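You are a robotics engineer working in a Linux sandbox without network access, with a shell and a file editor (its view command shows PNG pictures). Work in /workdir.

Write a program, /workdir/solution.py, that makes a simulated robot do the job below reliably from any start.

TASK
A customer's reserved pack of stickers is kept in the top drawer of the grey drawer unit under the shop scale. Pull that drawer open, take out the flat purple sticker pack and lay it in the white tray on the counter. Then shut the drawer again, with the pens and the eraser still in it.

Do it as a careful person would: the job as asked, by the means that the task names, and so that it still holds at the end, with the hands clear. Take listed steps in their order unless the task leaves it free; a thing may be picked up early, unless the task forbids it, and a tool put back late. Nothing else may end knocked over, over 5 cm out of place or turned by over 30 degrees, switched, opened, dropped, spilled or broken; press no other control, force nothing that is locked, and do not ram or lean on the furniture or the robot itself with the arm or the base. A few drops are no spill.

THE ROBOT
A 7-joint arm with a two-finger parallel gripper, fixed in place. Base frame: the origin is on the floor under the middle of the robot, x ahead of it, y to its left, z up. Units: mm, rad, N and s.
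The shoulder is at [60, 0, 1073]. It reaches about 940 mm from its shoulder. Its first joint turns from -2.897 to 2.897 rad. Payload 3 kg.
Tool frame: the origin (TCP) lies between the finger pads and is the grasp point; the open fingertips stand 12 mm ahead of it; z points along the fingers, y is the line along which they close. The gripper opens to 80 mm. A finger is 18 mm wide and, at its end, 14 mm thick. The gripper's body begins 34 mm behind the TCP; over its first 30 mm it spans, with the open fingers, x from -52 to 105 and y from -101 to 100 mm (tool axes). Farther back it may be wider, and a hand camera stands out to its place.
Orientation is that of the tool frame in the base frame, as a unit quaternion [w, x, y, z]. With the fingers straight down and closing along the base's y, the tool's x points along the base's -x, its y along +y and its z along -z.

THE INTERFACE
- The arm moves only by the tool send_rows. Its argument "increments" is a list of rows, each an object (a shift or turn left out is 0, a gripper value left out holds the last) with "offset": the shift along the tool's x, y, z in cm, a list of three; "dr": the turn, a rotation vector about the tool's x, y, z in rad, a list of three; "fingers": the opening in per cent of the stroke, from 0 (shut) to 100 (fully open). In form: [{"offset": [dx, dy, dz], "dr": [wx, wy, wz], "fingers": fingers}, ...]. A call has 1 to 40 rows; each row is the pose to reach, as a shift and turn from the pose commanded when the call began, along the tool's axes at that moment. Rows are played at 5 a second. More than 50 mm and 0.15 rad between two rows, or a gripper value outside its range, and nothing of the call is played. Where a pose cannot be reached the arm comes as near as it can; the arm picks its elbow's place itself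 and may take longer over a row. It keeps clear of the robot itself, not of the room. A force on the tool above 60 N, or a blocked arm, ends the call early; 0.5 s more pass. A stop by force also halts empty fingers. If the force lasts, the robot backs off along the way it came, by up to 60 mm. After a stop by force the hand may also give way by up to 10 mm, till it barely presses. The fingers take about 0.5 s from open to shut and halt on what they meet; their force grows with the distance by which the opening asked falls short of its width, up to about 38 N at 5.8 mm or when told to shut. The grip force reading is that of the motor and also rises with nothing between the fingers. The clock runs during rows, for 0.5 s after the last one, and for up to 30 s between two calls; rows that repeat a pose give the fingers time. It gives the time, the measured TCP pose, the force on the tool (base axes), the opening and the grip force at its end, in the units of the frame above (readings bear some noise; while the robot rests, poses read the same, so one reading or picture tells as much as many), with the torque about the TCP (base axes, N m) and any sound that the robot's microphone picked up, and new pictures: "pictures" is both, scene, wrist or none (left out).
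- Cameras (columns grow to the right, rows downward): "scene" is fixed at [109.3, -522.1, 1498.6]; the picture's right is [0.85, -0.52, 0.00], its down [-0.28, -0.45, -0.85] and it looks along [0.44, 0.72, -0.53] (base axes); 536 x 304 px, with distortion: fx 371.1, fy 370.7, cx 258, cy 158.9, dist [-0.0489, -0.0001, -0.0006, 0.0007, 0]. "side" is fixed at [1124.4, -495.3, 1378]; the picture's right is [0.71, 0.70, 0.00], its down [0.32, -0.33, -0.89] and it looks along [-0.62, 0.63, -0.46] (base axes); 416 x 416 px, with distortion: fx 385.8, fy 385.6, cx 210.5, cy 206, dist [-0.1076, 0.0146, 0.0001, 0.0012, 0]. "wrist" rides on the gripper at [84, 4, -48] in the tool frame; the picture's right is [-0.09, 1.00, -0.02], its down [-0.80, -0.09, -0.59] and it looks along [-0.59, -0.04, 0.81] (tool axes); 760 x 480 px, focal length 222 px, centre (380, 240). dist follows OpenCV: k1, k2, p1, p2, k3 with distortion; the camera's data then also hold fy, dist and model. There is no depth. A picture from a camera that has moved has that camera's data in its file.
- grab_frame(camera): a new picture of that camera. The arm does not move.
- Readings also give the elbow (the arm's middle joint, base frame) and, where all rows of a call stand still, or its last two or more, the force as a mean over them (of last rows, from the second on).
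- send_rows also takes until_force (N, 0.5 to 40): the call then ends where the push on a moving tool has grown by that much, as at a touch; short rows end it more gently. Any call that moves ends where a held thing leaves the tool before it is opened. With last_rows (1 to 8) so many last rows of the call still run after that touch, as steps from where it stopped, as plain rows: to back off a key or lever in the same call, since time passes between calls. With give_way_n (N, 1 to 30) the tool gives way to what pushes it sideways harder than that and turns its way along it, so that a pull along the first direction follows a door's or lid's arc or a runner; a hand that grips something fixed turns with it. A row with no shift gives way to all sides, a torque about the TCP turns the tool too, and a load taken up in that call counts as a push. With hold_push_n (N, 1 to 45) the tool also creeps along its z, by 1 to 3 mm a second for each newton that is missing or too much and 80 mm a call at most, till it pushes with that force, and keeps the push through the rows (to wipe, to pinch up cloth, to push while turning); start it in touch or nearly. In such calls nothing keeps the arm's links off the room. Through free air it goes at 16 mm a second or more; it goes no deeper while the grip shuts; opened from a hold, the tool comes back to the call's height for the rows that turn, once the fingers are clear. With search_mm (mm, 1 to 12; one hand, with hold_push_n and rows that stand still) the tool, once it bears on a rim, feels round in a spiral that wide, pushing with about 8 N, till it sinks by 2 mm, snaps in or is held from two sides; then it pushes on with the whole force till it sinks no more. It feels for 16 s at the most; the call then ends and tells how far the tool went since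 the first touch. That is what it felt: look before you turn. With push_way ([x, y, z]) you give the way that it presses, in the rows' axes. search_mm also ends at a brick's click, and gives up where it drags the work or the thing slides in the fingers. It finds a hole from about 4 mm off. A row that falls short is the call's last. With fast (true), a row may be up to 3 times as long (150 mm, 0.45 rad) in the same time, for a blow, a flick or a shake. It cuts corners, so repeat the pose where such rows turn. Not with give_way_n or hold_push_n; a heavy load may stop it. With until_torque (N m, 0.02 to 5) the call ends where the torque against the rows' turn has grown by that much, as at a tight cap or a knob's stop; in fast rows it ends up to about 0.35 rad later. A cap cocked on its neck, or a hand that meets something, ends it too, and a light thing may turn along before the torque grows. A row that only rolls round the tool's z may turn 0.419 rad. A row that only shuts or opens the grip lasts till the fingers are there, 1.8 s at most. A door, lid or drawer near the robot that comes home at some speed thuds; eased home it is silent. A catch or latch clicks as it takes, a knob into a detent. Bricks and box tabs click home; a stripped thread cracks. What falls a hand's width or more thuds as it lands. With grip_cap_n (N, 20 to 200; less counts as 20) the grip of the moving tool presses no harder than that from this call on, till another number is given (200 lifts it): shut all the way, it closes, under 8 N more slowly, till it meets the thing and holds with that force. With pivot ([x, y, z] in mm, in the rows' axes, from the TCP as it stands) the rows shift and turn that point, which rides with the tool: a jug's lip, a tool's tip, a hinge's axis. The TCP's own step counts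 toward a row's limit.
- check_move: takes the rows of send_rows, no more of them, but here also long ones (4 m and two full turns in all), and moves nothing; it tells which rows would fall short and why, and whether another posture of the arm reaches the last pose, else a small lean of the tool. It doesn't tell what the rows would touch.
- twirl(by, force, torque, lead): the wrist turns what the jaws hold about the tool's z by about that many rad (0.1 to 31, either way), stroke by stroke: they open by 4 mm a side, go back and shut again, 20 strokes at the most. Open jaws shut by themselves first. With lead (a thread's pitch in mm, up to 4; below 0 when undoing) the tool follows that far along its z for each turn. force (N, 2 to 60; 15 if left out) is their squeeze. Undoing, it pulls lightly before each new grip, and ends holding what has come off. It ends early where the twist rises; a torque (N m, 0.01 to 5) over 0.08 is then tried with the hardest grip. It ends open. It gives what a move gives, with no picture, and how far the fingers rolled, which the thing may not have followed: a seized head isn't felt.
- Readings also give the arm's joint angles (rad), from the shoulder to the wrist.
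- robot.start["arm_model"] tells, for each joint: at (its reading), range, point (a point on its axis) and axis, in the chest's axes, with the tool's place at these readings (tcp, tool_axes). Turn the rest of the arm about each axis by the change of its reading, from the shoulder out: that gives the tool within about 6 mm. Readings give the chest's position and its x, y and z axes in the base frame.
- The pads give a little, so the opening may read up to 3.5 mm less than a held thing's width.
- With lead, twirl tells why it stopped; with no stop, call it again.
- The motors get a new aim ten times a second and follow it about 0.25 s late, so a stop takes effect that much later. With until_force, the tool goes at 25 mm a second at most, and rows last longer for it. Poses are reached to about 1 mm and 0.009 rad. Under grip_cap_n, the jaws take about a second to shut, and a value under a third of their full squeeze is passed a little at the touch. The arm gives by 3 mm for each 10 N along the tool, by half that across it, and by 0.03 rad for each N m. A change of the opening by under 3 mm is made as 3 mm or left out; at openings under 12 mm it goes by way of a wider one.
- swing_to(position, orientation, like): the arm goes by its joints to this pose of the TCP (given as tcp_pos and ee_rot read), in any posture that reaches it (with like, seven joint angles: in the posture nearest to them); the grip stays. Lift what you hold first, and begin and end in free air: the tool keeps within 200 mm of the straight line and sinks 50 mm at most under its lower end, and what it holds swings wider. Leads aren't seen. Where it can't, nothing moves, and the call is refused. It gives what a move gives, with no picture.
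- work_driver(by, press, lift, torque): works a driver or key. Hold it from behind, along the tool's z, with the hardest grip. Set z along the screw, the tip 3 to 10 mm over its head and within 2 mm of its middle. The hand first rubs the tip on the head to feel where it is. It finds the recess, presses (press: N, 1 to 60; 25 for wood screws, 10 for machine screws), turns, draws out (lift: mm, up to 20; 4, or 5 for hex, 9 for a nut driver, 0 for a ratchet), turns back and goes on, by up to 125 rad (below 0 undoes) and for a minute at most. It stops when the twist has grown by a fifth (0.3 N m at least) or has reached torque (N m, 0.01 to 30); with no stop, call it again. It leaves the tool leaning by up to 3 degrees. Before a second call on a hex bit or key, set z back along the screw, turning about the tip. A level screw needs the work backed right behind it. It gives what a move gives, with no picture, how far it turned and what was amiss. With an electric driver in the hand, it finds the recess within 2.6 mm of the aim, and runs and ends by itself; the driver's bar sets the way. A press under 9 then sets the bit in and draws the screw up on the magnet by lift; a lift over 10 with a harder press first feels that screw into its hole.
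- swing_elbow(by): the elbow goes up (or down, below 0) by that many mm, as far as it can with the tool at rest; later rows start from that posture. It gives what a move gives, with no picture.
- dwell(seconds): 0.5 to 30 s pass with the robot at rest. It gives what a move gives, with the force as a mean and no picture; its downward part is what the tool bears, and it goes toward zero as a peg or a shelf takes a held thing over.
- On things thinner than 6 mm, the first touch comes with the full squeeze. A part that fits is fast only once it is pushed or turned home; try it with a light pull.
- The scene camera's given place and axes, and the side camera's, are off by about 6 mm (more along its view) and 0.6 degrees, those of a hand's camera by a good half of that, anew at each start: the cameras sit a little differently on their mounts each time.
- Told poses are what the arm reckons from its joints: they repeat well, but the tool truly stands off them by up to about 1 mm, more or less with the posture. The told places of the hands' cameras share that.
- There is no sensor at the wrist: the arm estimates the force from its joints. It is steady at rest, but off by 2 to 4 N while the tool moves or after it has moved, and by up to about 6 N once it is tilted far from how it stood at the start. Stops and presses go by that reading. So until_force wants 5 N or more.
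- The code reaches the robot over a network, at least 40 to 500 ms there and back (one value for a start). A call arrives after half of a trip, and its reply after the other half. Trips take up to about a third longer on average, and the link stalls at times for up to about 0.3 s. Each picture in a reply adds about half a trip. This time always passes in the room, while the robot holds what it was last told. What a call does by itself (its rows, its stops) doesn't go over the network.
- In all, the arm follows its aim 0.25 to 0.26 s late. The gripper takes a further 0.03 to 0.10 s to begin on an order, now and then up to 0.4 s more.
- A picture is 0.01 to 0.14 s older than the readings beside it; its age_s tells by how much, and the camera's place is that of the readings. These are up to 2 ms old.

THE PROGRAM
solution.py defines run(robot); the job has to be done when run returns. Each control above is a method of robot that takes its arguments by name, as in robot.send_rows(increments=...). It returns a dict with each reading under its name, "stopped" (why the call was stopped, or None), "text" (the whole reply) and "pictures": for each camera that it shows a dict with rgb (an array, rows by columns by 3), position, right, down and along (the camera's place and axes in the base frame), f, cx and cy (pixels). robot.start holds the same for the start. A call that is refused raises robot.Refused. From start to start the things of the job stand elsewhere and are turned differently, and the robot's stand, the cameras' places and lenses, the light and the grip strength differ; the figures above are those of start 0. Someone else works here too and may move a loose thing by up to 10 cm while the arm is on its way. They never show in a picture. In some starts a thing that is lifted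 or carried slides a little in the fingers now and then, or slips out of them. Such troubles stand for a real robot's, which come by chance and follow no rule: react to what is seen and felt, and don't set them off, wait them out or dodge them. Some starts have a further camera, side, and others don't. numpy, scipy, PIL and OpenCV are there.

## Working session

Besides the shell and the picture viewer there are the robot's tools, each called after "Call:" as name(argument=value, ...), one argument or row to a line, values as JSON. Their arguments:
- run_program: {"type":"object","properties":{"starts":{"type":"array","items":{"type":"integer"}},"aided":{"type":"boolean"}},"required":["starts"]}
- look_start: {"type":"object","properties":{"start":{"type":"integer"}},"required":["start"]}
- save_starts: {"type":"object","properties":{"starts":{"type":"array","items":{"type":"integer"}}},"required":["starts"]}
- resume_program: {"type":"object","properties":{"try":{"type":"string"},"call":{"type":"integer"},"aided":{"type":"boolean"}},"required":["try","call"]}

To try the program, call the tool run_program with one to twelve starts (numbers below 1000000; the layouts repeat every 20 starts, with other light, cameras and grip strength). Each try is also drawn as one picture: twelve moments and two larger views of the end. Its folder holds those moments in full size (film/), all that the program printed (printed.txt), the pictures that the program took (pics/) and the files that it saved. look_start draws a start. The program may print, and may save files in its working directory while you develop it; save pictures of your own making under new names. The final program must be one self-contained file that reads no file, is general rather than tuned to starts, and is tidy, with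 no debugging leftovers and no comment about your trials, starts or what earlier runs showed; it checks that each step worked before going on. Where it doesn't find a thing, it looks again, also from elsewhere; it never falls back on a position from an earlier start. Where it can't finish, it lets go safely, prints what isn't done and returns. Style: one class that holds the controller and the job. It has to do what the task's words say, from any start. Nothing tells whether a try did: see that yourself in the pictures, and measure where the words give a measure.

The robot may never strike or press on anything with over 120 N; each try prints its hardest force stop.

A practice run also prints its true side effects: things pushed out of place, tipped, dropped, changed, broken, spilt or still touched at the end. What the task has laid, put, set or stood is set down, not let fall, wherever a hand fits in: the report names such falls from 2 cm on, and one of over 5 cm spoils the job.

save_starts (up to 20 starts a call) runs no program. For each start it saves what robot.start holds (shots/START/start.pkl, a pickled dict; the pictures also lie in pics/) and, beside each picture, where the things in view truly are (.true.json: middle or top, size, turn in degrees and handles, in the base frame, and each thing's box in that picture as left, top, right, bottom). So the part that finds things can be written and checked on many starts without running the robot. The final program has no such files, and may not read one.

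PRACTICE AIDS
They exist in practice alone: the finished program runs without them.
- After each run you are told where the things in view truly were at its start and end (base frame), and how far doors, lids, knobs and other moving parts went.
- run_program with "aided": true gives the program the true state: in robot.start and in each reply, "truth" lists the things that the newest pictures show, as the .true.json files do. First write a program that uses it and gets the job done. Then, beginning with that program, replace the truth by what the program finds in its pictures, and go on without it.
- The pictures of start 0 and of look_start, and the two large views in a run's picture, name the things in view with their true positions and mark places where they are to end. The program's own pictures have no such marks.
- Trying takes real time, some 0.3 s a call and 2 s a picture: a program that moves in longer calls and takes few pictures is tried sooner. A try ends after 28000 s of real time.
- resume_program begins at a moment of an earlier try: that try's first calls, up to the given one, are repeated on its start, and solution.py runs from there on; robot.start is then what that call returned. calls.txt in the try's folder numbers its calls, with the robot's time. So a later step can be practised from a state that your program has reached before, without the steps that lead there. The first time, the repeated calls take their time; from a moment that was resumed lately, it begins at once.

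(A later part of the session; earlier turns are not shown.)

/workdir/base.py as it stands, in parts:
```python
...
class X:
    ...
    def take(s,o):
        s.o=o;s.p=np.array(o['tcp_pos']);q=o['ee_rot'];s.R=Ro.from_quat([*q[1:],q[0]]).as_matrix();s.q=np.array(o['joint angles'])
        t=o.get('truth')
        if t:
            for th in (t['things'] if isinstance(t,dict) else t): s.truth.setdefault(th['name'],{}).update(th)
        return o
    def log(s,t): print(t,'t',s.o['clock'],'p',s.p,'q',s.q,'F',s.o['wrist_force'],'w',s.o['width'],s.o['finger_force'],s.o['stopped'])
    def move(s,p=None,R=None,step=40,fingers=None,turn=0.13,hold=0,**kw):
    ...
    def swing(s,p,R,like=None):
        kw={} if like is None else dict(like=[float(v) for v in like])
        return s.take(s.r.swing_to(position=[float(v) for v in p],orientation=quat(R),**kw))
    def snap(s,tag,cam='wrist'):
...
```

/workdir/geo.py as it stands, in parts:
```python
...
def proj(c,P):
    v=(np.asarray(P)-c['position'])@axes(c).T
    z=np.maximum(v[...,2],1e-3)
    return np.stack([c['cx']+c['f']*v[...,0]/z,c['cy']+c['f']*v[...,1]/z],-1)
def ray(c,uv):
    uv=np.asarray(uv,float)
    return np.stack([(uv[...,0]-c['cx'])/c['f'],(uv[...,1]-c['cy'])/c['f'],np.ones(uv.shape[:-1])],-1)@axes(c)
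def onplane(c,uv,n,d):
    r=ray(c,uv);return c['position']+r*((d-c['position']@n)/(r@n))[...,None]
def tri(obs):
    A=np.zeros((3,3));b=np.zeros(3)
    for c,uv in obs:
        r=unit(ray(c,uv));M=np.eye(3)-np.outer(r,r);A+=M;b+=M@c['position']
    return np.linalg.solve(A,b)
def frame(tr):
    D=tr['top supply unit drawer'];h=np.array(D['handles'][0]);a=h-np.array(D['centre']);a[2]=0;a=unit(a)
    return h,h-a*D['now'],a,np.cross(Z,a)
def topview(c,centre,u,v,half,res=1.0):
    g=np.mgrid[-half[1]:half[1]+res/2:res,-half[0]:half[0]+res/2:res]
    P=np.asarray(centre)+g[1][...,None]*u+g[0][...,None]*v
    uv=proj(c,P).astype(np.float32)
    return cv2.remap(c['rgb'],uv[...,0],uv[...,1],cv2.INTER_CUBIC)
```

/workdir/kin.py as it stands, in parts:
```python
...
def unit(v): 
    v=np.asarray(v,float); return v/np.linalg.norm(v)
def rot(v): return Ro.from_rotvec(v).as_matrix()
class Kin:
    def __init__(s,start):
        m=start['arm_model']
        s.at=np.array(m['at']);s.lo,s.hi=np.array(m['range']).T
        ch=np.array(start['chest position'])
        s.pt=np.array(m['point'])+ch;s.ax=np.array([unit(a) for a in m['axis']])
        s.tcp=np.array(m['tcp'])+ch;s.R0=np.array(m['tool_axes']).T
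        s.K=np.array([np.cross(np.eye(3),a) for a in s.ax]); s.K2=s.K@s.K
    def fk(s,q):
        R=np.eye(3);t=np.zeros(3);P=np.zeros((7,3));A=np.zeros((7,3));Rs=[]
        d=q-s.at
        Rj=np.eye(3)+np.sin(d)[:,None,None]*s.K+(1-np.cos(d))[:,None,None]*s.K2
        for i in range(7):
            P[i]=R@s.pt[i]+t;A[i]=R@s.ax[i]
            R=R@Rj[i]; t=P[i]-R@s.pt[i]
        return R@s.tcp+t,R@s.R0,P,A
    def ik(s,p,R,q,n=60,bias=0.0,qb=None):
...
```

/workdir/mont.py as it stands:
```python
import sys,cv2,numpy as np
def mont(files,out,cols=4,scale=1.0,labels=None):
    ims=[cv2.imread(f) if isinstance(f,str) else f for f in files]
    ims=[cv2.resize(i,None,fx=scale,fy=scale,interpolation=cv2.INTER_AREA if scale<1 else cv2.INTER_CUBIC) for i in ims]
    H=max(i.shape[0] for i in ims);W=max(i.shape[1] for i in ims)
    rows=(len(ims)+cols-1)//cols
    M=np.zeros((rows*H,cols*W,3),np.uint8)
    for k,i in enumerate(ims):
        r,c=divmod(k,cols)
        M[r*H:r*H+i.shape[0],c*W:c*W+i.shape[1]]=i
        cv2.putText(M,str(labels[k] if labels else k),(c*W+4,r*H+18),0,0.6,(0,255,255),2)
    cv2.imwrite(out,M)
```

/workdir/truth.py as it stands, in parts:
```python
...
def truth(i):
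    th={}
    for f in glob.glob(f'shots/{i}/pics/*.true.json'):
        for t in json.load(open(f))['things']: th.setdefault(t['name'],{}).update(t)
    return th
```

View /workdir/v/m.png

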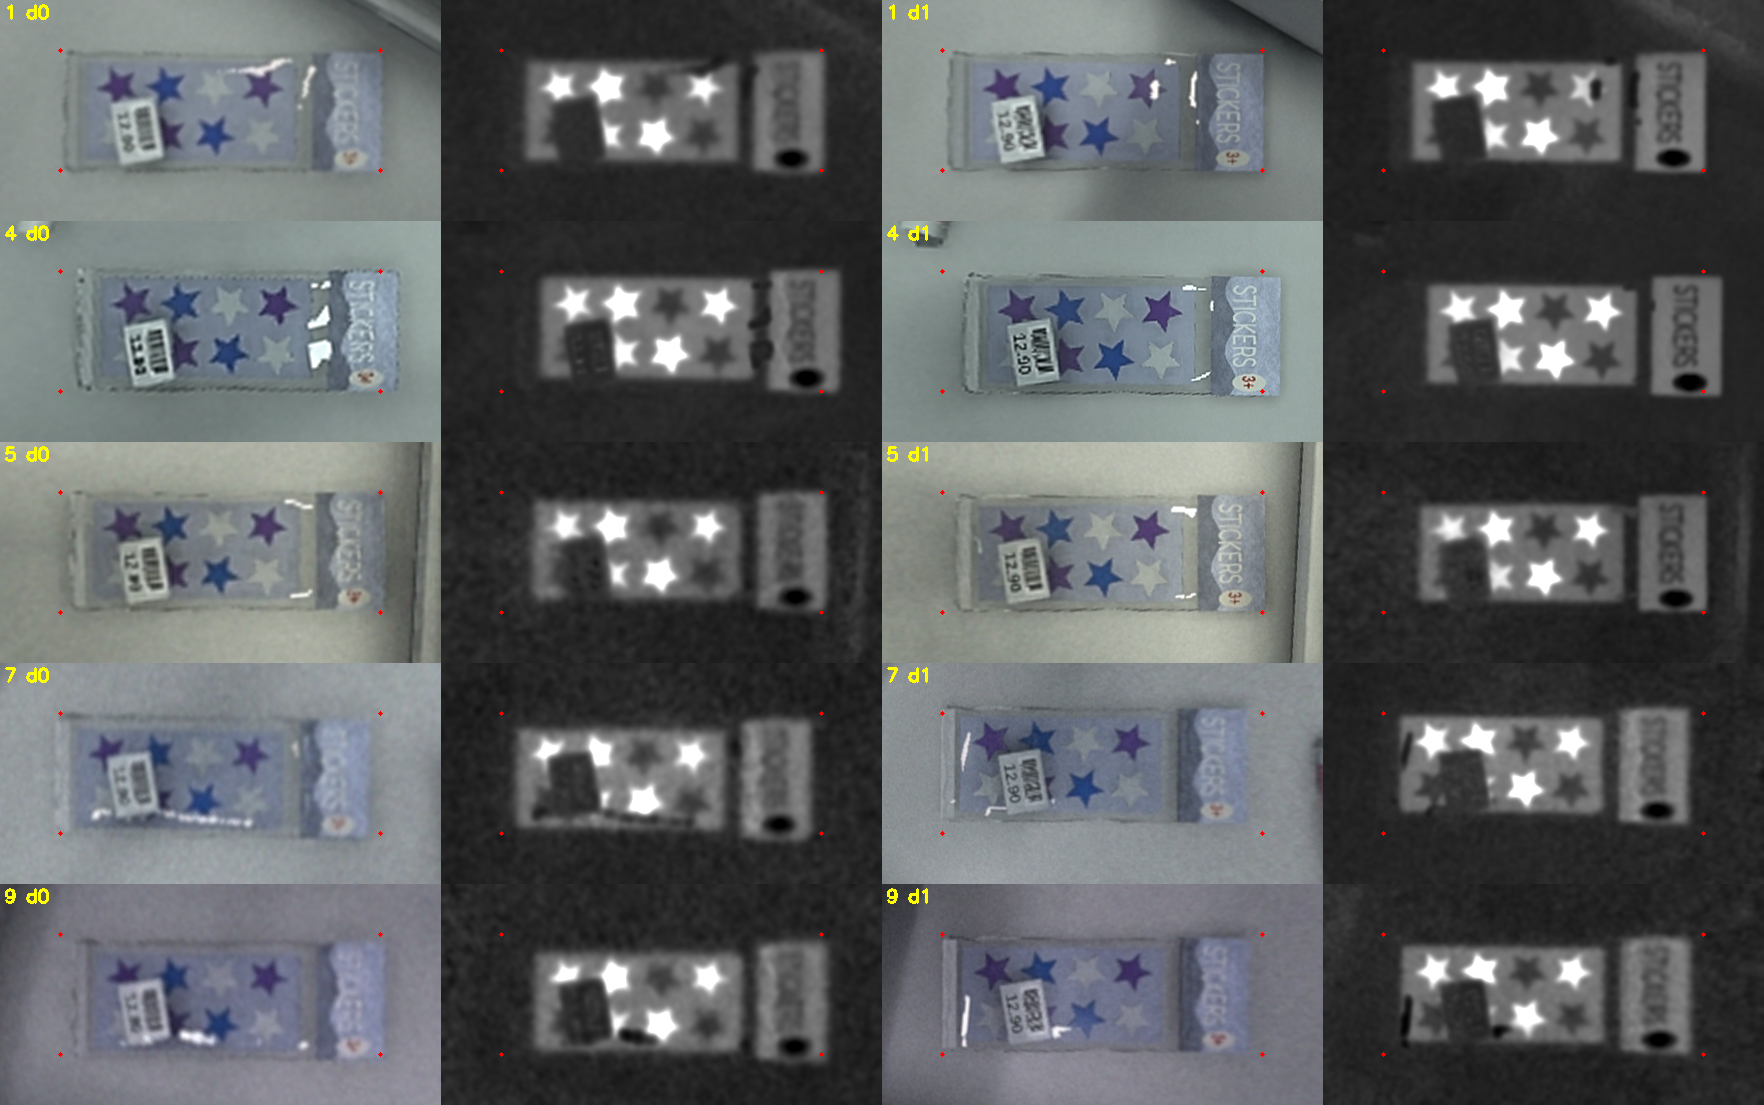

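View /workdir/v/m2.png

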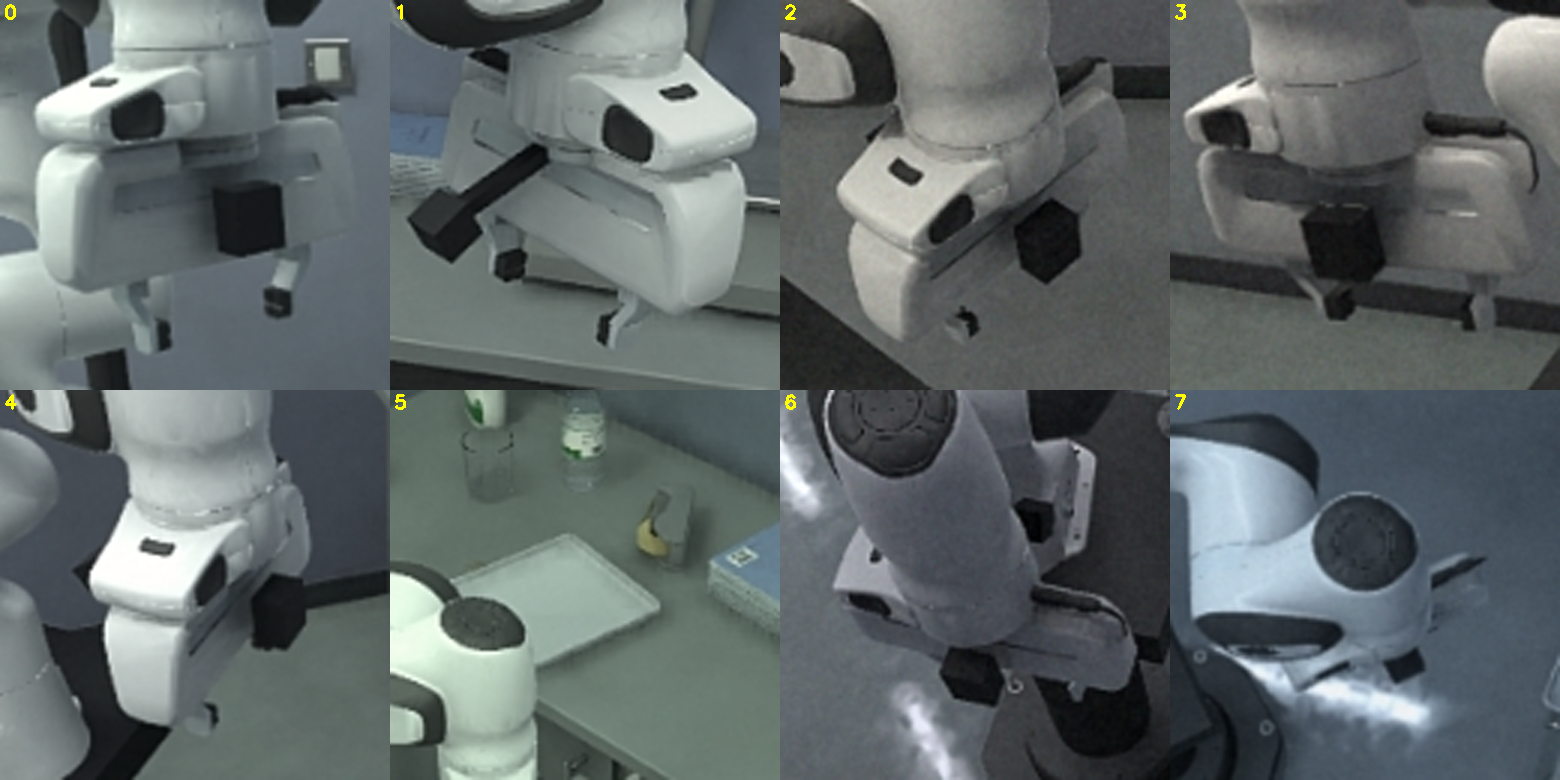

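```bash
cd /workdir && cat > e3.py <<'E'
def run(robot):
    import sys;sys.stdout=open('log.txt','w',buffering=1)
    x=X(robot);x.log('start');x.snap('a')
    P=x.truth['sticker pack'];c=np.array(P['centre']);t=np.radians(P['yaw']+90);u=np.array([np.cos(t),np.sin(t),0]);R=x.R
    print('u.x',u@R[:,0])
    p0=x.p
    for dq in ([0,0,.5,0,0,0,0],[0,-.3,0,0,0,0,0],[0,-.3,0,0,1.2,0,0],[0,-.3,0,0,2.5,0,-1],[0,-.3,0,0,0,0,2.5],[0,0,0,0,0,0,0]):
        if dq[2]:
            q,e=x.k.ik(p0,R,x.q+np.array(dq)-[.3,0,0,0,0,0,0]);q0=q
        else:q=q0+np.array(dq)
        p,Rq=x.k.fk(q)[:2];t0=x.o['clock']
        try:
            x.swing(p,Rq,q);print('swing',dq,'dt %.1f'%(x.o['clock']-t0),x.q-q,x.p-p,x.o['stopped'])
        except robot.Refused as e:print('refused',dq,e)
    x.move(c+Z*60,R,fingers=0)
    for k in(20,0,-25,-50,-70):
        x.move(c+u*k+Z*30,R);x.move(c+u*k,R,step=2,until_force=5);print(k,'tip height',x.p[2]-12-P['foot_top_z'][0],x.o['wrist_force'],x.o['stopped']);x.move(c+u*k+Z*30,R)
    x.move(c+Z*30,R,fingers=100,hold=3)
    x.move(c,R,step=2,until_force=5);print('floor',x.p[2]-12-P['foot_top_z'][0],x.o['wrist_force']);x.snap('low')
    x.move(x.p+Z*2,R);x.log('up')
    x.move(fingers=0,grip_cap_n=20);x.log('grip')
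    x.move(x.p+Z*170,R,step=15);x.log('lift');x.snap('held');print(x.truth['sticker pack'])
    R2=rot(Z*-1.5)@R;x.move(x.p+[0,60,0],R2);R2=rot(Z*-np.pi)@R;x.move(x.p,R2);x.log('turned')
    x.move(x.p-Z*150,step=15);x.move(x.p-Z*30,step=2,until_force=5);x.log('down');x.move(fingers=100);x.move(x.p+Z*40);x.snap('put')
    P=x.truth['sticker pack'];print(P);c=np.array(P['centre']);t=np.radians(P['yaw']+90);u=np.array([np.cos(t),np.sin(t),0]);R=x.R
    x.move(fingers=0)
    for k in(35,50,60,72):
        x.move(c+u*k+Z*30,R);x.move(c+u*k,R,step=2,until_force=5);print(k,'tip height',x.p[2]-12-P['foot_top_z'][0],x.o['wrist_force']);x.move(c+u*k+Z*30,R)
    x.move(c+Z*30,R);x.move(c,R,step=2,until_force=5);x.log('press');x.move(x.p+[0,50,0],step=5,hold_push_n=6);x.log('drag');x.move(x.p+Z*40);x.snap('dragged');print(x.truth['sticker pack'],x.truth['top supply unit drawer'])
E
cat kin.py base.py e3.py > solution.py; tail -8 runs/004_start5/calls.txt | cut -c1-120
python -c "
from geo import *
S={c['tag']:c for c in pickle.load(open('runs/003_start0/shots.pkl','rb')) if c['rgb'].shape[1]==760}
h,h0,a,s=frame(S['v1']['truth']);F=lambda p,o=h0:np.array([(p-o)@a,(p-o)@s,(p-o)[2]])
w=pickle.load(open('shots/0/start.pkl','rb'))['pictures']['wrist']
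print('platter',F(tri([(S['v1'],(296,402)),(w,(482,394))])),F(tri([(S['v1'],(429,393)),(w,(616,347))])))
print('leg',F(onplane(S['v1'],(98,58),Z,0)),F(onplane(w,(297,243),Z,0)))
"
```

```text
21 38.1 s send_rows
22 42.3 s send_rows
23 42.6 s grab_frame
24 44.1 s send_rows
25 44.4 s grab_frame
26 46.5 s send_rows
27 50.6 s send_rows
28 50.9 s grab_frame
platter [-219.6  238.6  202.9] [-244.8  -68.5  201.5]
leg [ 228.8  939.4 -800. ] [ 241.   949.4 -800. ]
```

Call:
resume_program(
  try="004_start5",
  call=24,
  aided=true,
)

```text
start 5: the program ran to its end; ended at 148 s after 55 calls; force stops 0; side effects: none; picture: runs/005_start5/film.png
truly, at the start (base frame, mm): top supply unit drawer middle [689.0, 617.0, 772.0], slid to 54.8 (shut 0.0, open 475.0); sticker pack middle [651.0, 537.0, 760.0], turned -177.0 degrees; weighing tray top [123.0, 565.0, 896.0], turned -142.0 degrees; weighing tray middle [123.0, 565.0, 902.0], turned -142.0 degrees; small notebook pack of five middle [408.0, 838.0, 938.0], turned -91.0 degrees; small notebook pack of five middle [404.0, 841.0, 908.0], turned -89.0 degrees
truly, at the end (base frame, mm): top supply unit drawer middle [690.0, 256.0, 772.0], slid to 415.9 (shut 0.0, open 475.0); sticker pack middle [653.0, 323.0, 760.0], turned 3.0 degrees; weighing tray top [123.0, 565.0, 896.0], turned -142.0 degrees; highlighter middle [770.0, 408.0, 762.0], turned -20.0 degrees; marker pen middle [847.0, 497.0, 762.0], turned -90.0 degrees; eraser middle [927.0, 425.0, 759.0], turned -90.0 degrees; second supply unit drawer middle [689.0, 672.0, 628.0], slid to 0.0 (shut 0.0, open 475.0)
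truly, parts that move: top supply unit drawer slides from 0 (shut) to 475 (open) mm: 54.8 at the start, 54.8 to 415.9 on the way, 415.9 at the end; second supply unit drawer slides from 0 (shut) to 475 (open) mm: 0 at the start, 0 to 0 on the way, 0 at the end; third supply unit drawer slides from 0 (shut) to 475 (open) mm: 0 at the start, 0 to 0 on the way, 0 at the end
```

```bash
cd /workdir && cut -c1-230 runs/005_start5/log.txt; python -c "
from geo import *
from mont import mont
S=pickle.load(open('runs/005_start5/shots.pkl','rb'))
mont([c['rgb'][...,::-1] for c in S[:4]],'v/m.png',2,0.8,[c['tag'] for c in S])"
```

```text
start t 44.1 p [651.7 193.8 910.3] q [ 0.7   0.45 -0.41  1.93  0.24  0.81 -1.45] F [-0.9, -1.8, 0.1] w 79.6 0.1 None
u.x 0.9999816978132324
swing [0, 0, 0.5, 0, 0, 0, 0] dt 1.9 [ 0.    0.   -0.01  0.    0.01  0.   -0.01] [ 0.17 -0.39 -0.22] None
swing [0, -0.3, 0, 0, 0, 0, 0] dt 1.5 [-0.01  0.    0.01 -0.   -0.01  0.    0.  ] [ 0.01 -0.09  0.65] None
swing [0, -0.3, 0, 0, 1.2, 0, 0] dt 2.6 [-0.11  0.    0.12  0.   -0.01 -0.01  0.  ] [ 0.6   0.02 -0.08] None
swing [0, -0.3, 0, 0, 2.5, 0, -1] dt 2.7 [-0.02  0.    0.02  0.    0.   -0.   -0.  ] [-0.26  0.31 -0.22] None
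swing [0, -0.3, 0, 0, 0, 0, 2.5] dt 5.7 [ 0.12  0.   -0.12  0.    0.02 -0.   -0.02] [-0.27  0.53  0.1 ] None
swing [0, 0, 0, 0, 0, 0, 0] dt 4.3 [-0.   -0.    0.    0.   -0.   -0.01  0.  ] [-0.13 -0.29 -0.32] None
20 tip height 14.299999999999955 [-1.2, -1.1, 0.1] stopped in row 8: the force on the tool changed by as much as was asked; the commanded pose now lies on the row's line, as far along as the tool got
0 tip height 14.299999999999955 [-1.1, -0.3, 0.3] stopped in row 9: the force on the tool changed by as much as was asked; the commanded pose now lies on the row's line, as far along as the tool got
-25 tip height 14.0 [-1.4, -1.5, 0.7] stopped in row 8: the force on the tool changed by as much as was asked; the commanded pose now lies on the row's line, as far along as the tool got
-50 tip height 14.100000000000023 [0.7, -2.4, 0.4] stopped in row 8: the force on the tool changed by as much as was asked; the commanded pose now lies on the row's line, as far along as the tool got
-70 tip height 4.600000000000023 [-1.3, -0.2, -0.4] stopped in row 12: the force on the tool changed by as much as was asked; the commanded pose now lies on the row's line, as far along as the tool got
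floor 0.2999999999999545 [0.8, 0.6, 0.1]
up t 95.8 p [651.5 195.2 767.3] q [ 0.35  0.7  -0.03  1.9   0.02  0.54 -1.31] F [1.2, 0.3, -0.2] w 79.2 0.1 None
grip t 97.5 p [651.5 195.2 767.2] q [ 0.35  0.7  -0.03  1.9   0.02  0.54 -1.31] F [1.2, 0.1, -0.2] w 58.9 17.3 None
lift t 100.7 p [651.7 194.8 937.2] q [ 0.33  0.38 -0.01  1.92  0.    0.85 -1.3 ] F [-1.8, 0.1, -1.9] w 58.9 17.8 None
{'name': 'sticker pack', 'centre': [652.0, 178.0, 930.0], 'size': [60.0, 160.0, 14.0], 'yaw': -177.0, 'tilt': 0, 'foot_top_z': [923.0, 937.0]}
turned t 107.7 p [652.1 254.6 937.2] q [ 0.82  0.48 -0.46  1.82  0.27  0.91  1.76] F [0.5, 0.8, -1.7] w 58.9 16.7 None
down t 113.7 p [652.7 255.2 767.4] q [ 0.74  0.8  -0.35  1.79  0.44  0.64  1.65] F [-1.9, -0.1, 0.4] w 58.9 17.2 stopped in row 13: the force on the tool changed by as much as was asked; the commanded pose now lies on the row's li
{'name': 'sticker pack', 'centre': [651.0, 274.0, 760.0], 'size': [60.0, 160.0, 14.0], 'yaw': 3.0, 'tilt': 0, 'foot_top_z': [753.0, 767.0]}
35 tip height 14.200000000000045 [-2.2, -1.2, 0.5]
50 tip height 9.299999999999955 [-0.1, -0.7, 0.5]
60 tip height 5.100000000000023 [-0.2, -0.9, 0.2]
72 tip height 18.899999999999977 [0.1, -3.4, -1.0]
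press t 143.2 p [651.6 278.1 779.3] q [ 0.77  0.78 -0.35  1.77  0.4   0.65  1.7 ] F [-0.5, -0.4, -0.5] w 0.0 24.4 stopped in row 12: the force on the tool changed by as much as was asked; the commanded pose now lies on the row's l
drag t 146.2 p [651.8 328.2 779.2] q [ 0.81  0.84 -0.34  1.66  0.39  0.71  1.79] F [-3.3, -1.2, 6.3] w 0.0 24.2 None
{'name': 'sticker pack', 'centre': [653.0, 323.0, 760.0], 'size': [60.0, 160.0, 14.0], 'yaw': 3.0, 'tilt': 0, 'foot_top_z': [753.0, 767.0]} {'name': 'top supply unit drawer', 'centre': [690.0, 256.0, 772.0], 'handles': [[690.0, 11
```

View /workdir/v/m.png

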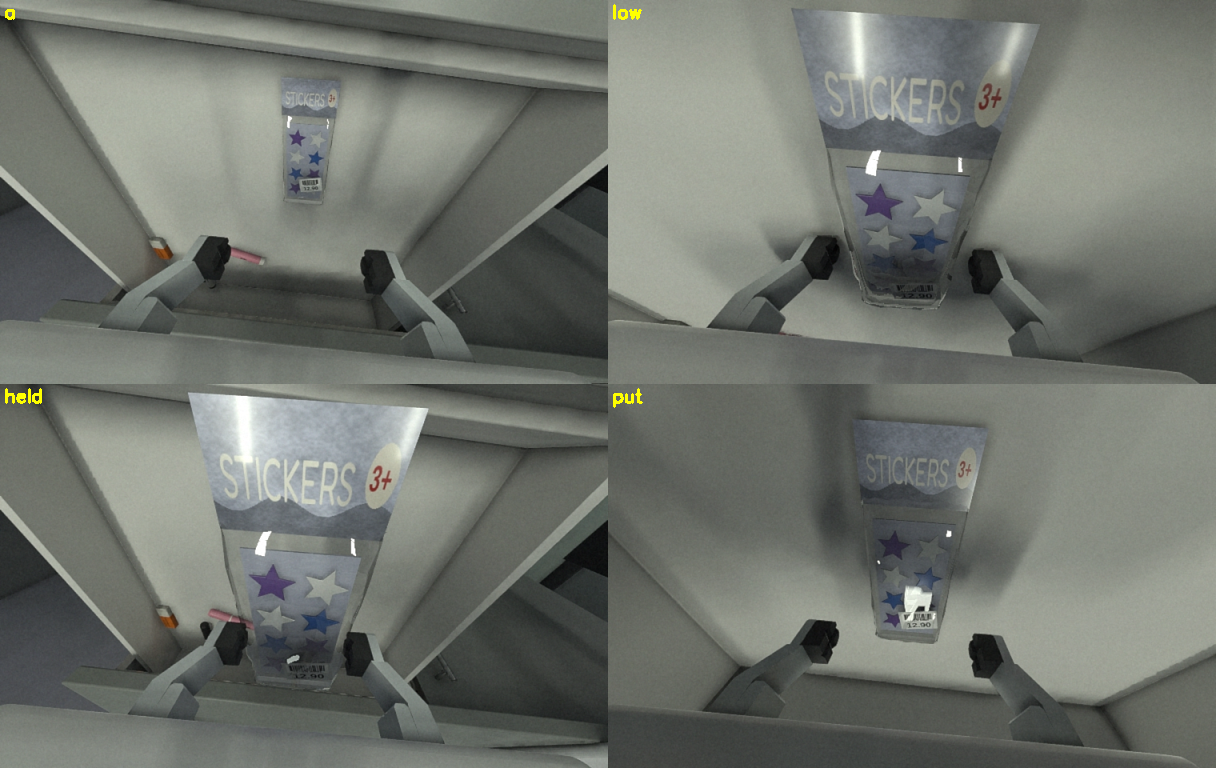

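```bash
cd /workdir && cat > an3.py <<'E'
from geo import *
from scipy.optimize import least_squares
np.set_printoptions(precision=2)
def pads(c,p,R,w):
    g=cv2.GaussianBlur(c['rgb'].astype(np.float32).mean(-1),(0,0),1);out=[]
    for sg in(-1,1):
        uv=proj(c,p+R@[0,sg*(w/2+4),3]);u,v=uv.astype(int)
        win=g[v-55:v+55,u-50:u+50]
        dark=np.percentile(win,5);light=np.percentile(win,60)
        m=cv2.morphologyEx((win<dark+0.4*(light-dark)).astype(np.uint8),cv2.MORPH_OPEN,np.ones((5,5)))
        n,lab,st,ce=cv2.connectedComponentsWithStats(m);k=1+st[1:,4].argmax()
        out.append((ce[k]+[u-50,v-55],st[k,4]/c['f']**2*1e4,dark,light))
    return out
for i,d in[(0,'003')]+[(i,'004') for i in(1,4,5,7,9)]:
    for c in pickle.load(open(f'runs/{d}_start{i}/shots.pkl','rb')):
        if c['tag'] in('d0','h0','s0','v1'):
            o=pads(c,c['p'],c['R'],c['width']);R=c['R']
            r=[R.T@unit(ray(c,x[0])) for x in o];C=R.T@(c['position']-c['p'])
            # points 88 apart along y
            t=np.linalg.lstsq(np.c_[-r[0],r[1]],[0,88,0],rcond=None)[0]
            print(i,c['tag'],C+(r[0]*t[0]+r[1]*t[1])/2,r[1]*t[1]-r[0]*t[0],[np.round(x[1:]).tolist() for x in o])
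d=pickle.load(open('shots/1/start.pkl','rb'));k=Kin(d)
for q0,q1 in(([0.85,0.96,-0.31,1.66,2.13,1.18,-0.96],[0.49,0.8,-0.46,2.07,1.77,1.57,-1.19]),([0.79,0.74,-0.5,2.21,2.79,1.17,-1.16],[0.56,0.66,-0.76,2.92,2.35,1.82,-1.46])):
    p0,R=k.fk(np.array(q0))[:2];p1,R1=k.fk(np.array(q1))[:2];q=np.array(q0)
    for t in np.linspace(0,1,20):q,e=k.ik(p0+(p1-p0)*t,R1,q)
    print(q,q1)
E
python an3.py
```

```text
0 v1 [-0.6  -0.89  9.72] [ 0.01 88.    0.02] [[484.0, 32.0, 116.0], [508.0, 32.0, 116.0]]
1 s0 [ 2.9   1.56 -0.68] [ 0.03 88.    0.06] [[449.0, 22.0, 86.0], [502.0, 20.0, 90.0]]
1 h0 [2.15 1.96 4.7 ] [ 0.49 87.99  0.84] [[603.0, 22.0, 91.0], [753.0, 21.0, 88.0]]
1 d0 [ 2.45  1.61 -1.56] [ 0.61 87.98  1.16] [[491.0, 26.0, 112.0], [497.0, 26.0, 114.0]]
4 s0 [10.56  1.75 -3.34] [-0.14 88.   -0.22] [[529.0, 29.0, 102.0], [521.0, 19.0, 73.0]]
4 h0 [7.32 1.62 0.64] [-0.17 88.   -0.26] [[629.0, 22.0, 95.0], [637.0, 25.0, 95.0]]
4 d0 [ 4.1  -0.27 -3.91] [-1.57 87.88 -2.79] [[641.0, 27.0, 115.0], [824.0, 26.0, 121.0]]
5 s0 [1.74 0.37 1.13] [-0.06 88.   -0.09] [[400.0, 26.0, 95.0], [384.0, 27.0, 98.0]]
5 h0 [-0.48  0.42  5.37] [ 0.18 88.    0.29] [[457.0, 24.0, 95.0], [469.0, 25.0, 96.0]]
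5 d0 [-5.04 -2.03  0.41] [-3.7  87.3  -6.89] [[398.0, 29.0, 112.0], [739.0, 35.0, 117.0]]
7 s0 [1.33 3.53 3.66] [-0.34 88.   -0.54] [[353.0, 25.0, 78.0], [350.0, 35.0, 108.0]]
7 h0 [1.2  4.28 3.73] [-0.3  88.   -0.47] [[360.0, 33.0, 105.0], [351.0, 32.0, 117.0]]
7 d0 [1.08 4.02 3.77] [-0.27 88.   -0.42] [[362.0, 40.0, 145.0], [350.0, 35.0, 145.0]]
9 s0 [-0.26 -0.46  4.37] [-0.45 87.99 -0.74] [[362.0, 28.0, 80.0], [438.0, 21.0, 76.0]]
9 h0 [-0.52 -0.39  4.4 ] [-0.21 88.   -0.35] [[355.0, 29.0, 87.0], [440.0, 25.0, 90.0]]
9 d0 [-3.82 -1.16  5.86] [-0.36 87.99 -0.59] [[361.0, 34.0, 101.0], [514.0, 28.0, 89.0]]
[ 0.56  0.83 -0.54  2.07  1.81  1.62 -1.18] [0.49, 0.8, -0.46, 2.07, 1.77, 1.57, -1.19]
[ 0.63  0.7  -0.79  2.93  2.39  1.86 -1.42] [0.56, 0.66, -0.76, 2.92, 2.35, 1.82, -1.46]
```

```bash
cd /workdir && cat > an3.py <<'E'
from geo import *
from mont import mont
np.set_printoptions(precision=2)
ims=[];L=[]
for i,d in[(0,'003')]+[(i,'004') for i in(1,4,5,7,9)]:
    for c in pickle.load(open(f'runs/{d}_start{i}/shots.pkl','rb')):
        if c['tag'] in('d0','h0','s0','v1') and not(i==0 and c['tag']!='v1'):
            R=c['R'];im=topview(c,c['p']+R[:,2]*8,R[:,1],-R[:,2],(65,22),0.25)[...,::-1]
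            im=np.clip((im/255.)**0.6*300,0,255).astype(np.uint8)
            for y in(-40,40):im[::4,int((y+65)*4)]=(0,0,255)
            for z in(0,12):im[int((30-z)*4),::4]=(0,0,255)
            if i:ims.append(im);L.append(f"{i} {c['tag']}")
mont(ims,'v/m.png',3,1,L)
E
python an3.py
```

```text
(no output)
```

View /workdir/v/m.png

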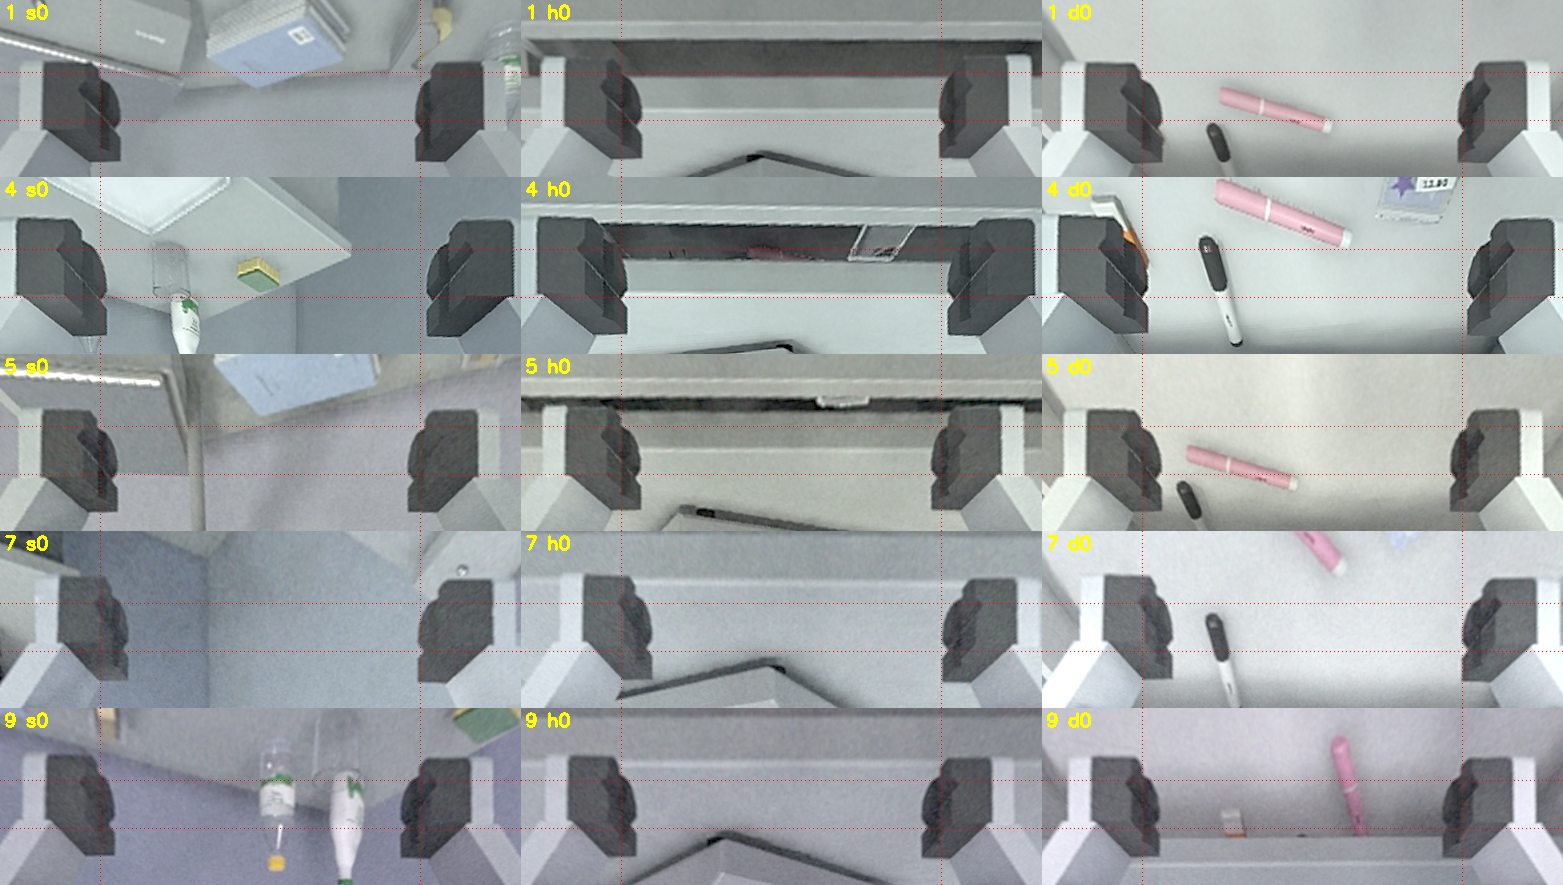

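```bash
cd /workdir && cat > core.py <<'E'
"""Open the top drawer, move the sticker pack to the white tray, and shut the drawer.

Lengths are in mm, angles in rad, forces in N. A "spot" is [x, y, z, heading] in the base
frame. The "unit frame" has its origin in the middle of the top handle when that drawer is
shut; its axes point out of the unit, along its front, and up.
"""

import itertools

import cv2
import numpy as np
from scipy.spatial.transform import Rotation

UP = np.array([0.0, 0.0, 1.0])

# The robot. Boxes are (low corner, high corner).
FINGERTIP = 12.0
PAD_FACE, PAD_DEPTH, PAD_END = 9.0, 9.5, 8.5   # the black pads, as the hand camera sees them
WRIST_BACK, WRIST_ASIDE = 207.0, 88.0          # from the TCP to the wrist's centre
WRIST_NEAR, WRIST_FAR = 245.0, 703.0           # its comfortable distance from the shoulder
TWIST_LOW, TWIST_HIGH = -1.65, 3.2             # the hand's heading less its bearing
STAND_PLATE = ((-208, -138, 680), (155, 218, 742))
ROBOT_FOOT = ((-95, -95, 742), (60, 95, 890))
CAMERA_MAST = ((-195, 140, 742), (-135, 200, 1700))

# The drawer unit and the counter, in the unit frame.
BAR_THICK = 12.0
PANEL_OUT, PANEL_IN, PANEL_HALF, PANEL_TOP = -38.0, -56.0, 298.0, 69.0
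BOX_FRONT, BOX_HALF, BOX_TOP, BOX_FLOOR = -69.0, 250.0, 42.0, -36.0
COUNTER_EDGE, COUNTER_UNDER, COUNTER_TOP = -7.0, 70.0, 104.0
FULL_PULL = 445.0
HANDLE_HEIGHTS = np.arange(730.0, 871.0, 5.0)  # where a counter's top handle is sought

# The loose things.
PACK_HALF, PACK_THICK = np.array([80.0, 30.0]), 14.0
TRAY_FLOOR_HALF, TRAY_RIM = np.array([142.0, 105.0]), 18.0

STAND_OFF = 45.0     # from a hold on the drawer to free air
HOVER = 130.0        # height of the TCP over the pack's bed for a close look


def rotation(vector):
    return Rotation.from_rotvec(vector).as_matrix()


def rotvec(matrix):
    return Rotation.from_matrix(matrix).as_rotvec()


def length(vector):
    return np.linalg.norm(vector, axis=-1)


def level(heading):
    """The level unit vector with that heading."""
    return np.stack([np.cos(heading), np.sin(heading), np.zeros_like(heading)], axis=-1)


def heading_of(vector):
    return np.arctan2(vector[..., 1], vector[..., 0])


def downward(heading, tilt=0.0):
    """Tool axes with the fingers down and leaning to the heading, where the camera looks."""
    ahead, tilt = level(heading), np.asarray(tilt)[..., None]
    y = np.cross(UP, ahead)
    z = ahead * np.sin(tilt) - UP * np.cos(tilt)
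    return np.stack([np.cross(y, z), y, z], axis=-1)


def grid(*axes):
    return np.stack(np.meshgrid(*axes, indexing="ij"), axis=-1).reshape(-1, len(axes)) * 1.0


def ticks(low, high, step):
    return np.linspace(low, high, int(np.ceil(abs(high - low) / step)) + 1)


def outline(half_long, half_wide, step):
    """Points round a rectangle."""
    return np.vstack([grid(ticks(-half_long, half_long, step), [-half_wide, half_wide]),
                      grid([-half_long, half_long], ticks(-half_wide, half_wide, step)[1:-1])])


def box_edges(low, high, step=22.0):
    """Points along the edges of a box."""
    points = grid(*[ticks(a, b, step) for a, b in zip(low, high)])
    return points[(np.isclose(points, low) | np.isclose(points, high)).sum(axis=1) >= 2]


def box_gap(points, boxes):
    """Each point's distance to the nearest box, below zero inside one."""
    gap = np.full(points.shape[:-1], np.inf)
    for low, high in boxes:
        beyond = np.maximum(np.asarray(low) - points, points - np.asarray(high))
        gap = np.minimum(gap, length(np.maximum(beyond, 0)) + np.minimum(beyond.max(-1), 0))
    return gap


def laid_out(spots, points):
    """Where points of a flat pattern come to lie at each spot."""
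    ahead = level(spots[:, 3])[:, None]
    return spots[:, None, :3] + points[:, :1] * ahead + points[:, 1:] * np.cross(UP, ahead)


def seen_from(spot, points):
    """Points in the level axes of a spot."""
    ahead = level(spot[3])
    return (points - spot[:3]) @ np.column_stack([ahead, np.cross(UP, ahead)])


# A pattern: (picture layer, points where it is high, points where it is low, full contrast).
BAR = ("glint", grid(ticks(-96, 96, 8), [0]),
       grid([-136, -128, -120, -112, -104, 104, 112, 120, 128, 136], [0]), 0.7)
PACK_ROUGH = ("purple", outline(64, 14, 22), outline(92, 42, 36), 0.1)
PACK = ("purple", np.vstack([outline(73 - d, 23 - d, 7 + d) for d in (0, 2, 5, 10)]),
        np.vstack([outline(78 + d, 28 + d, 7 + d) for d in (0, 2, 5, 10)]), 0.12)
TRAY_ROUGH = ("light", np.vstack([outline(132, 94, 66), outline(60, 30, 120)]),
              outline(168, 130, 70), 0.25)
TRAY = ("light", np.vstack([outline(148 - d, 110 - d, 16 + d) for d in (0, 3, 12, 25)]),
        np.vstack([outline(154 + d, 116 + d, 16 + d) for d in (0, 3, 10, 20)]), 0.25)


class StickerJob:
    """The robot's controller and the job."""

    def __init__(self, robot):
        self.robot = robot
        self.random = np.random.default_rng(0)
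        model = robot.start["arm_model"]
        chest = np.array(robot.start["chest position"])
        self.joint_zero = np.array(model["at"])
        self.joint_low, self.joint_high = np.array(model["range"]).T
        self.joint_points = np.array(model["point"]) + chest
        self.joint_axes = np.array(model["axis"]) / length(np.array(model["axis"]))[:, None]
        self.tcp_zero = np.array(model["tcp"]) + chest
        self.tool_zero = np.array(model["tool_axes"]).T
        self.shoulder = self.joint_points[0]
        self.read(robot.start)

        self.lens = (robot.start["pictures"]["wrist"]["position"] - self.tcp) @ self.tool
        self.lens_readings = []
        self.hand = np.vstack([box_edges((-24, -101, -130), (24, 101, -34)),
                               box_edges((-56, -22, -90), (-34, 22, -42)),
                               box_edges(self.lens + (0, -22, -30), self.lens + (22, 22, 12))])

        self.home = None        # origin of the unit frame
        self.axes = None        # its axes, as rows
        self.opening = 0.0      # how far the drawer stands out
        self.tray = None        # spot of the tray's rim
        self.holding = None     # "drawer", "pack" or None

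    # ------------------------------------------------------------------ the arm's model

    def forward(self, joints):
        """TCPs, tool axes, joint points and joint axes for many sets of joint angles."""
        turn = np.tile(np.eye(3), (len(joints), 1, 1))
        shift = np.zeros((len(joints), 3))
        points, axes = [], []
        for point, axis, angle in zip(self.joint_points, self.joint_axes,
                                      (joints - self.joint_zero).T):
            points.append(turn @ point + shift)
            axes.append(turn @ axis)
            turn = turn @ rotation(np.outer(angle, axis))
            shift = points[-1] - turn @ point
        return (turn @ self.tcp_zero + shift, turn @ self.tool_zero,
                np.stack(points, axis=1), np.stack(axes, axis=1))

    def inverse(self, tcp, tool, joints, steps=8, ease=0):
        """Bend postures to a pose, easing off the joint limits for the first steps.

        Gives the postures and which of them reach the pose.
        """
        for step in range(steps):
            now, turned, points, axes = self.forward(joints)
            miss = np.hstack([(tcp - now) / 300, rotvec(tool @ turned.mT)])[..., None]
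            jacobian = np.dstack([np.cross(axes, now[:, None] - points) / 300, axes]).mT
            back = jacobian.mT @ np.linalg.inv(jacobian @ jacobian.mT + 1e-3 * np.eye(6))
            wish = (np.exp((self.joint_low - joints) / 0.25)
                    - np.exp((joints - self.joint_high) / 0.25))[..., None] * 0.2 * (step < ease)
            change = (wish + back @ (miss - jacobian @ wish))[..., 0]
            change /= np.maximum(1, np.abs(change).max(axis=1, keepdims=True) / 0.3)
            joints = np.clip(joints + change, self.joint_low, self.joint_high)
        return joints, length(miss[..., 0]) < 0.005

    def slack(self, joints):
        """How far each joint is from its nearer limit."""
        return np.minimum(joints - self.joint_low, self.joint_high - joints)

    def postures(self, tcp, tool):
        """Elbow-up postures that reach a pose, the most comfortable first."""
        bearing = heading_of(tcp - WRIST_BACK * tool[:, 2] - self.shoulder)
        seeds = [[bearing - 0.7 * lean, 0.3, lean, 2.0, roll, 1.0, twist] for lean, roll, twist
                 in itertools.product((-0.6, -0.3, 0, 0.3, 0.6), (-2, 0, 2), (-2.6, -0.8, 1.0))]
        joints, reached = self.inverse(tcp, tool, np.array(seeds), steps=36, ease=26)
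        joints = joints[reached & (np.abs(joints[:, 2]) < 1.2) & (joints[:, 3] > 0.55)]
        strain = np.exp(-self.slack(joints) / 0.2).sum(axis=1) + 0.5 * joints[:, 2] ** 2
        return joints[np.argsort(strain + (joints[:, 5] < 0.1))]

    def twist(self, tcp, heading):
        """A downward hand's heading less its bearing, within the turn that the wrist has."""
        low = (TWIST_LOW + TWIST_HIGH) / 2 - np.pi
        return (heading - heading_of(tcp - self.shoulder) - low) % (2 * np.pi) + low

    def within_reach(self, tcp, heading, tilt, rise):
        """Which downward poses are comfortable, also when lifted by rise."""
        z = downward(heading, tilt)[..., 2]
        twist = self.twist(tcp, heading)
        good = (twist > TWIST_LOW) & (twist < TWIST_HIGH)
        for height in (0, rise):
            span = tcp + height * UP - WRIST_BACK * z - self.shoulder
            along = (span * z).sum(axis=-1)
            wrist = np.hypot(length(np.cross(span, z)) - WRIST_ASIDE, along)
            good &= (wrist > WRIST_NEAR) & (wrist < WRIST_FAR)
        return good

    # ------------------------------------------------------------------ the room's model

    def to_unit(self, points):
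        return (points - self.home) @ self.axes.T

    def from_unit(self, points):
        return self.home + np.asarray(points) @ self.axes

    def furniture(self, opening):
        """The counter and the drawer, as boxes in the unit frame."""
        front = opening + PANEL_IN
        return [((-700, -1600, COUNTER_UNDER), (COUNTER_EDGE, 1600, COUNTER_TOP + TRAY_RIM)),
                ((-700, -1600, -900), (8, 1600, -100)),
                ((-700, -1600, -900), (8, -PANEL_HALF - 20, COUNTER_UNDER)),
                ((opening + PANEL_OUT, -102, -6), (opening + 6, 102, 6)),
                ((front, -PANEL_HALF, -72), (opening + PANEL_OUT, PANEL_HALF, PANEL_TOP)),
                ((opening + BOX_FRONT, -BOX_HALF, -60), (front, BOX_HALF, BOX_TOP)),
                ((-700, BOX_HALF, -60), (front, PANEL_HALF, BOX_TOP)),
                ((-700, -PANEL_HALF, -60), (front, -BOX_HALF, BOX_TOP)),
                ((-700, -BOX_HALF, -60), (front, BOX_HALF, BOX_FLOOR + 16))]

    def hand_gap(self, tcp, tool, opening):
        """The least distance from the hand's body to the furniture, for many poses."""
        points = self.to_unit(tcp[:, None] + self.hand @ tool.mT)
        return box_gap(points, self.furniture(opening)).min(axis=1)

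    def arm_gaps(self, joints):
        """The arm's least distances to the robot itself and to the room, for many postures."""
        tcp, tool, points, axes = self.forward(joints)
        elbow, wrist, forearm = points[:, 3], points[:, 5], axes[:, 4]
        balls = [(points[:, 2] - 120 * axes[:, 2], 65), (elbow - 55 * axes[:, 3], 65),
                 (elbow + 55 * axes[:, 3], 65), (wrist - 270 * forearm, 65),
                 (wrist - 130 * forearm + 65 * axes[:, 5], 50), (wrist + 75 * axes[:, 5], 55),
                 (wrist, 55)] + [(tcp - back * tool[..., 2], 50) for back in (140, 190, 240)]
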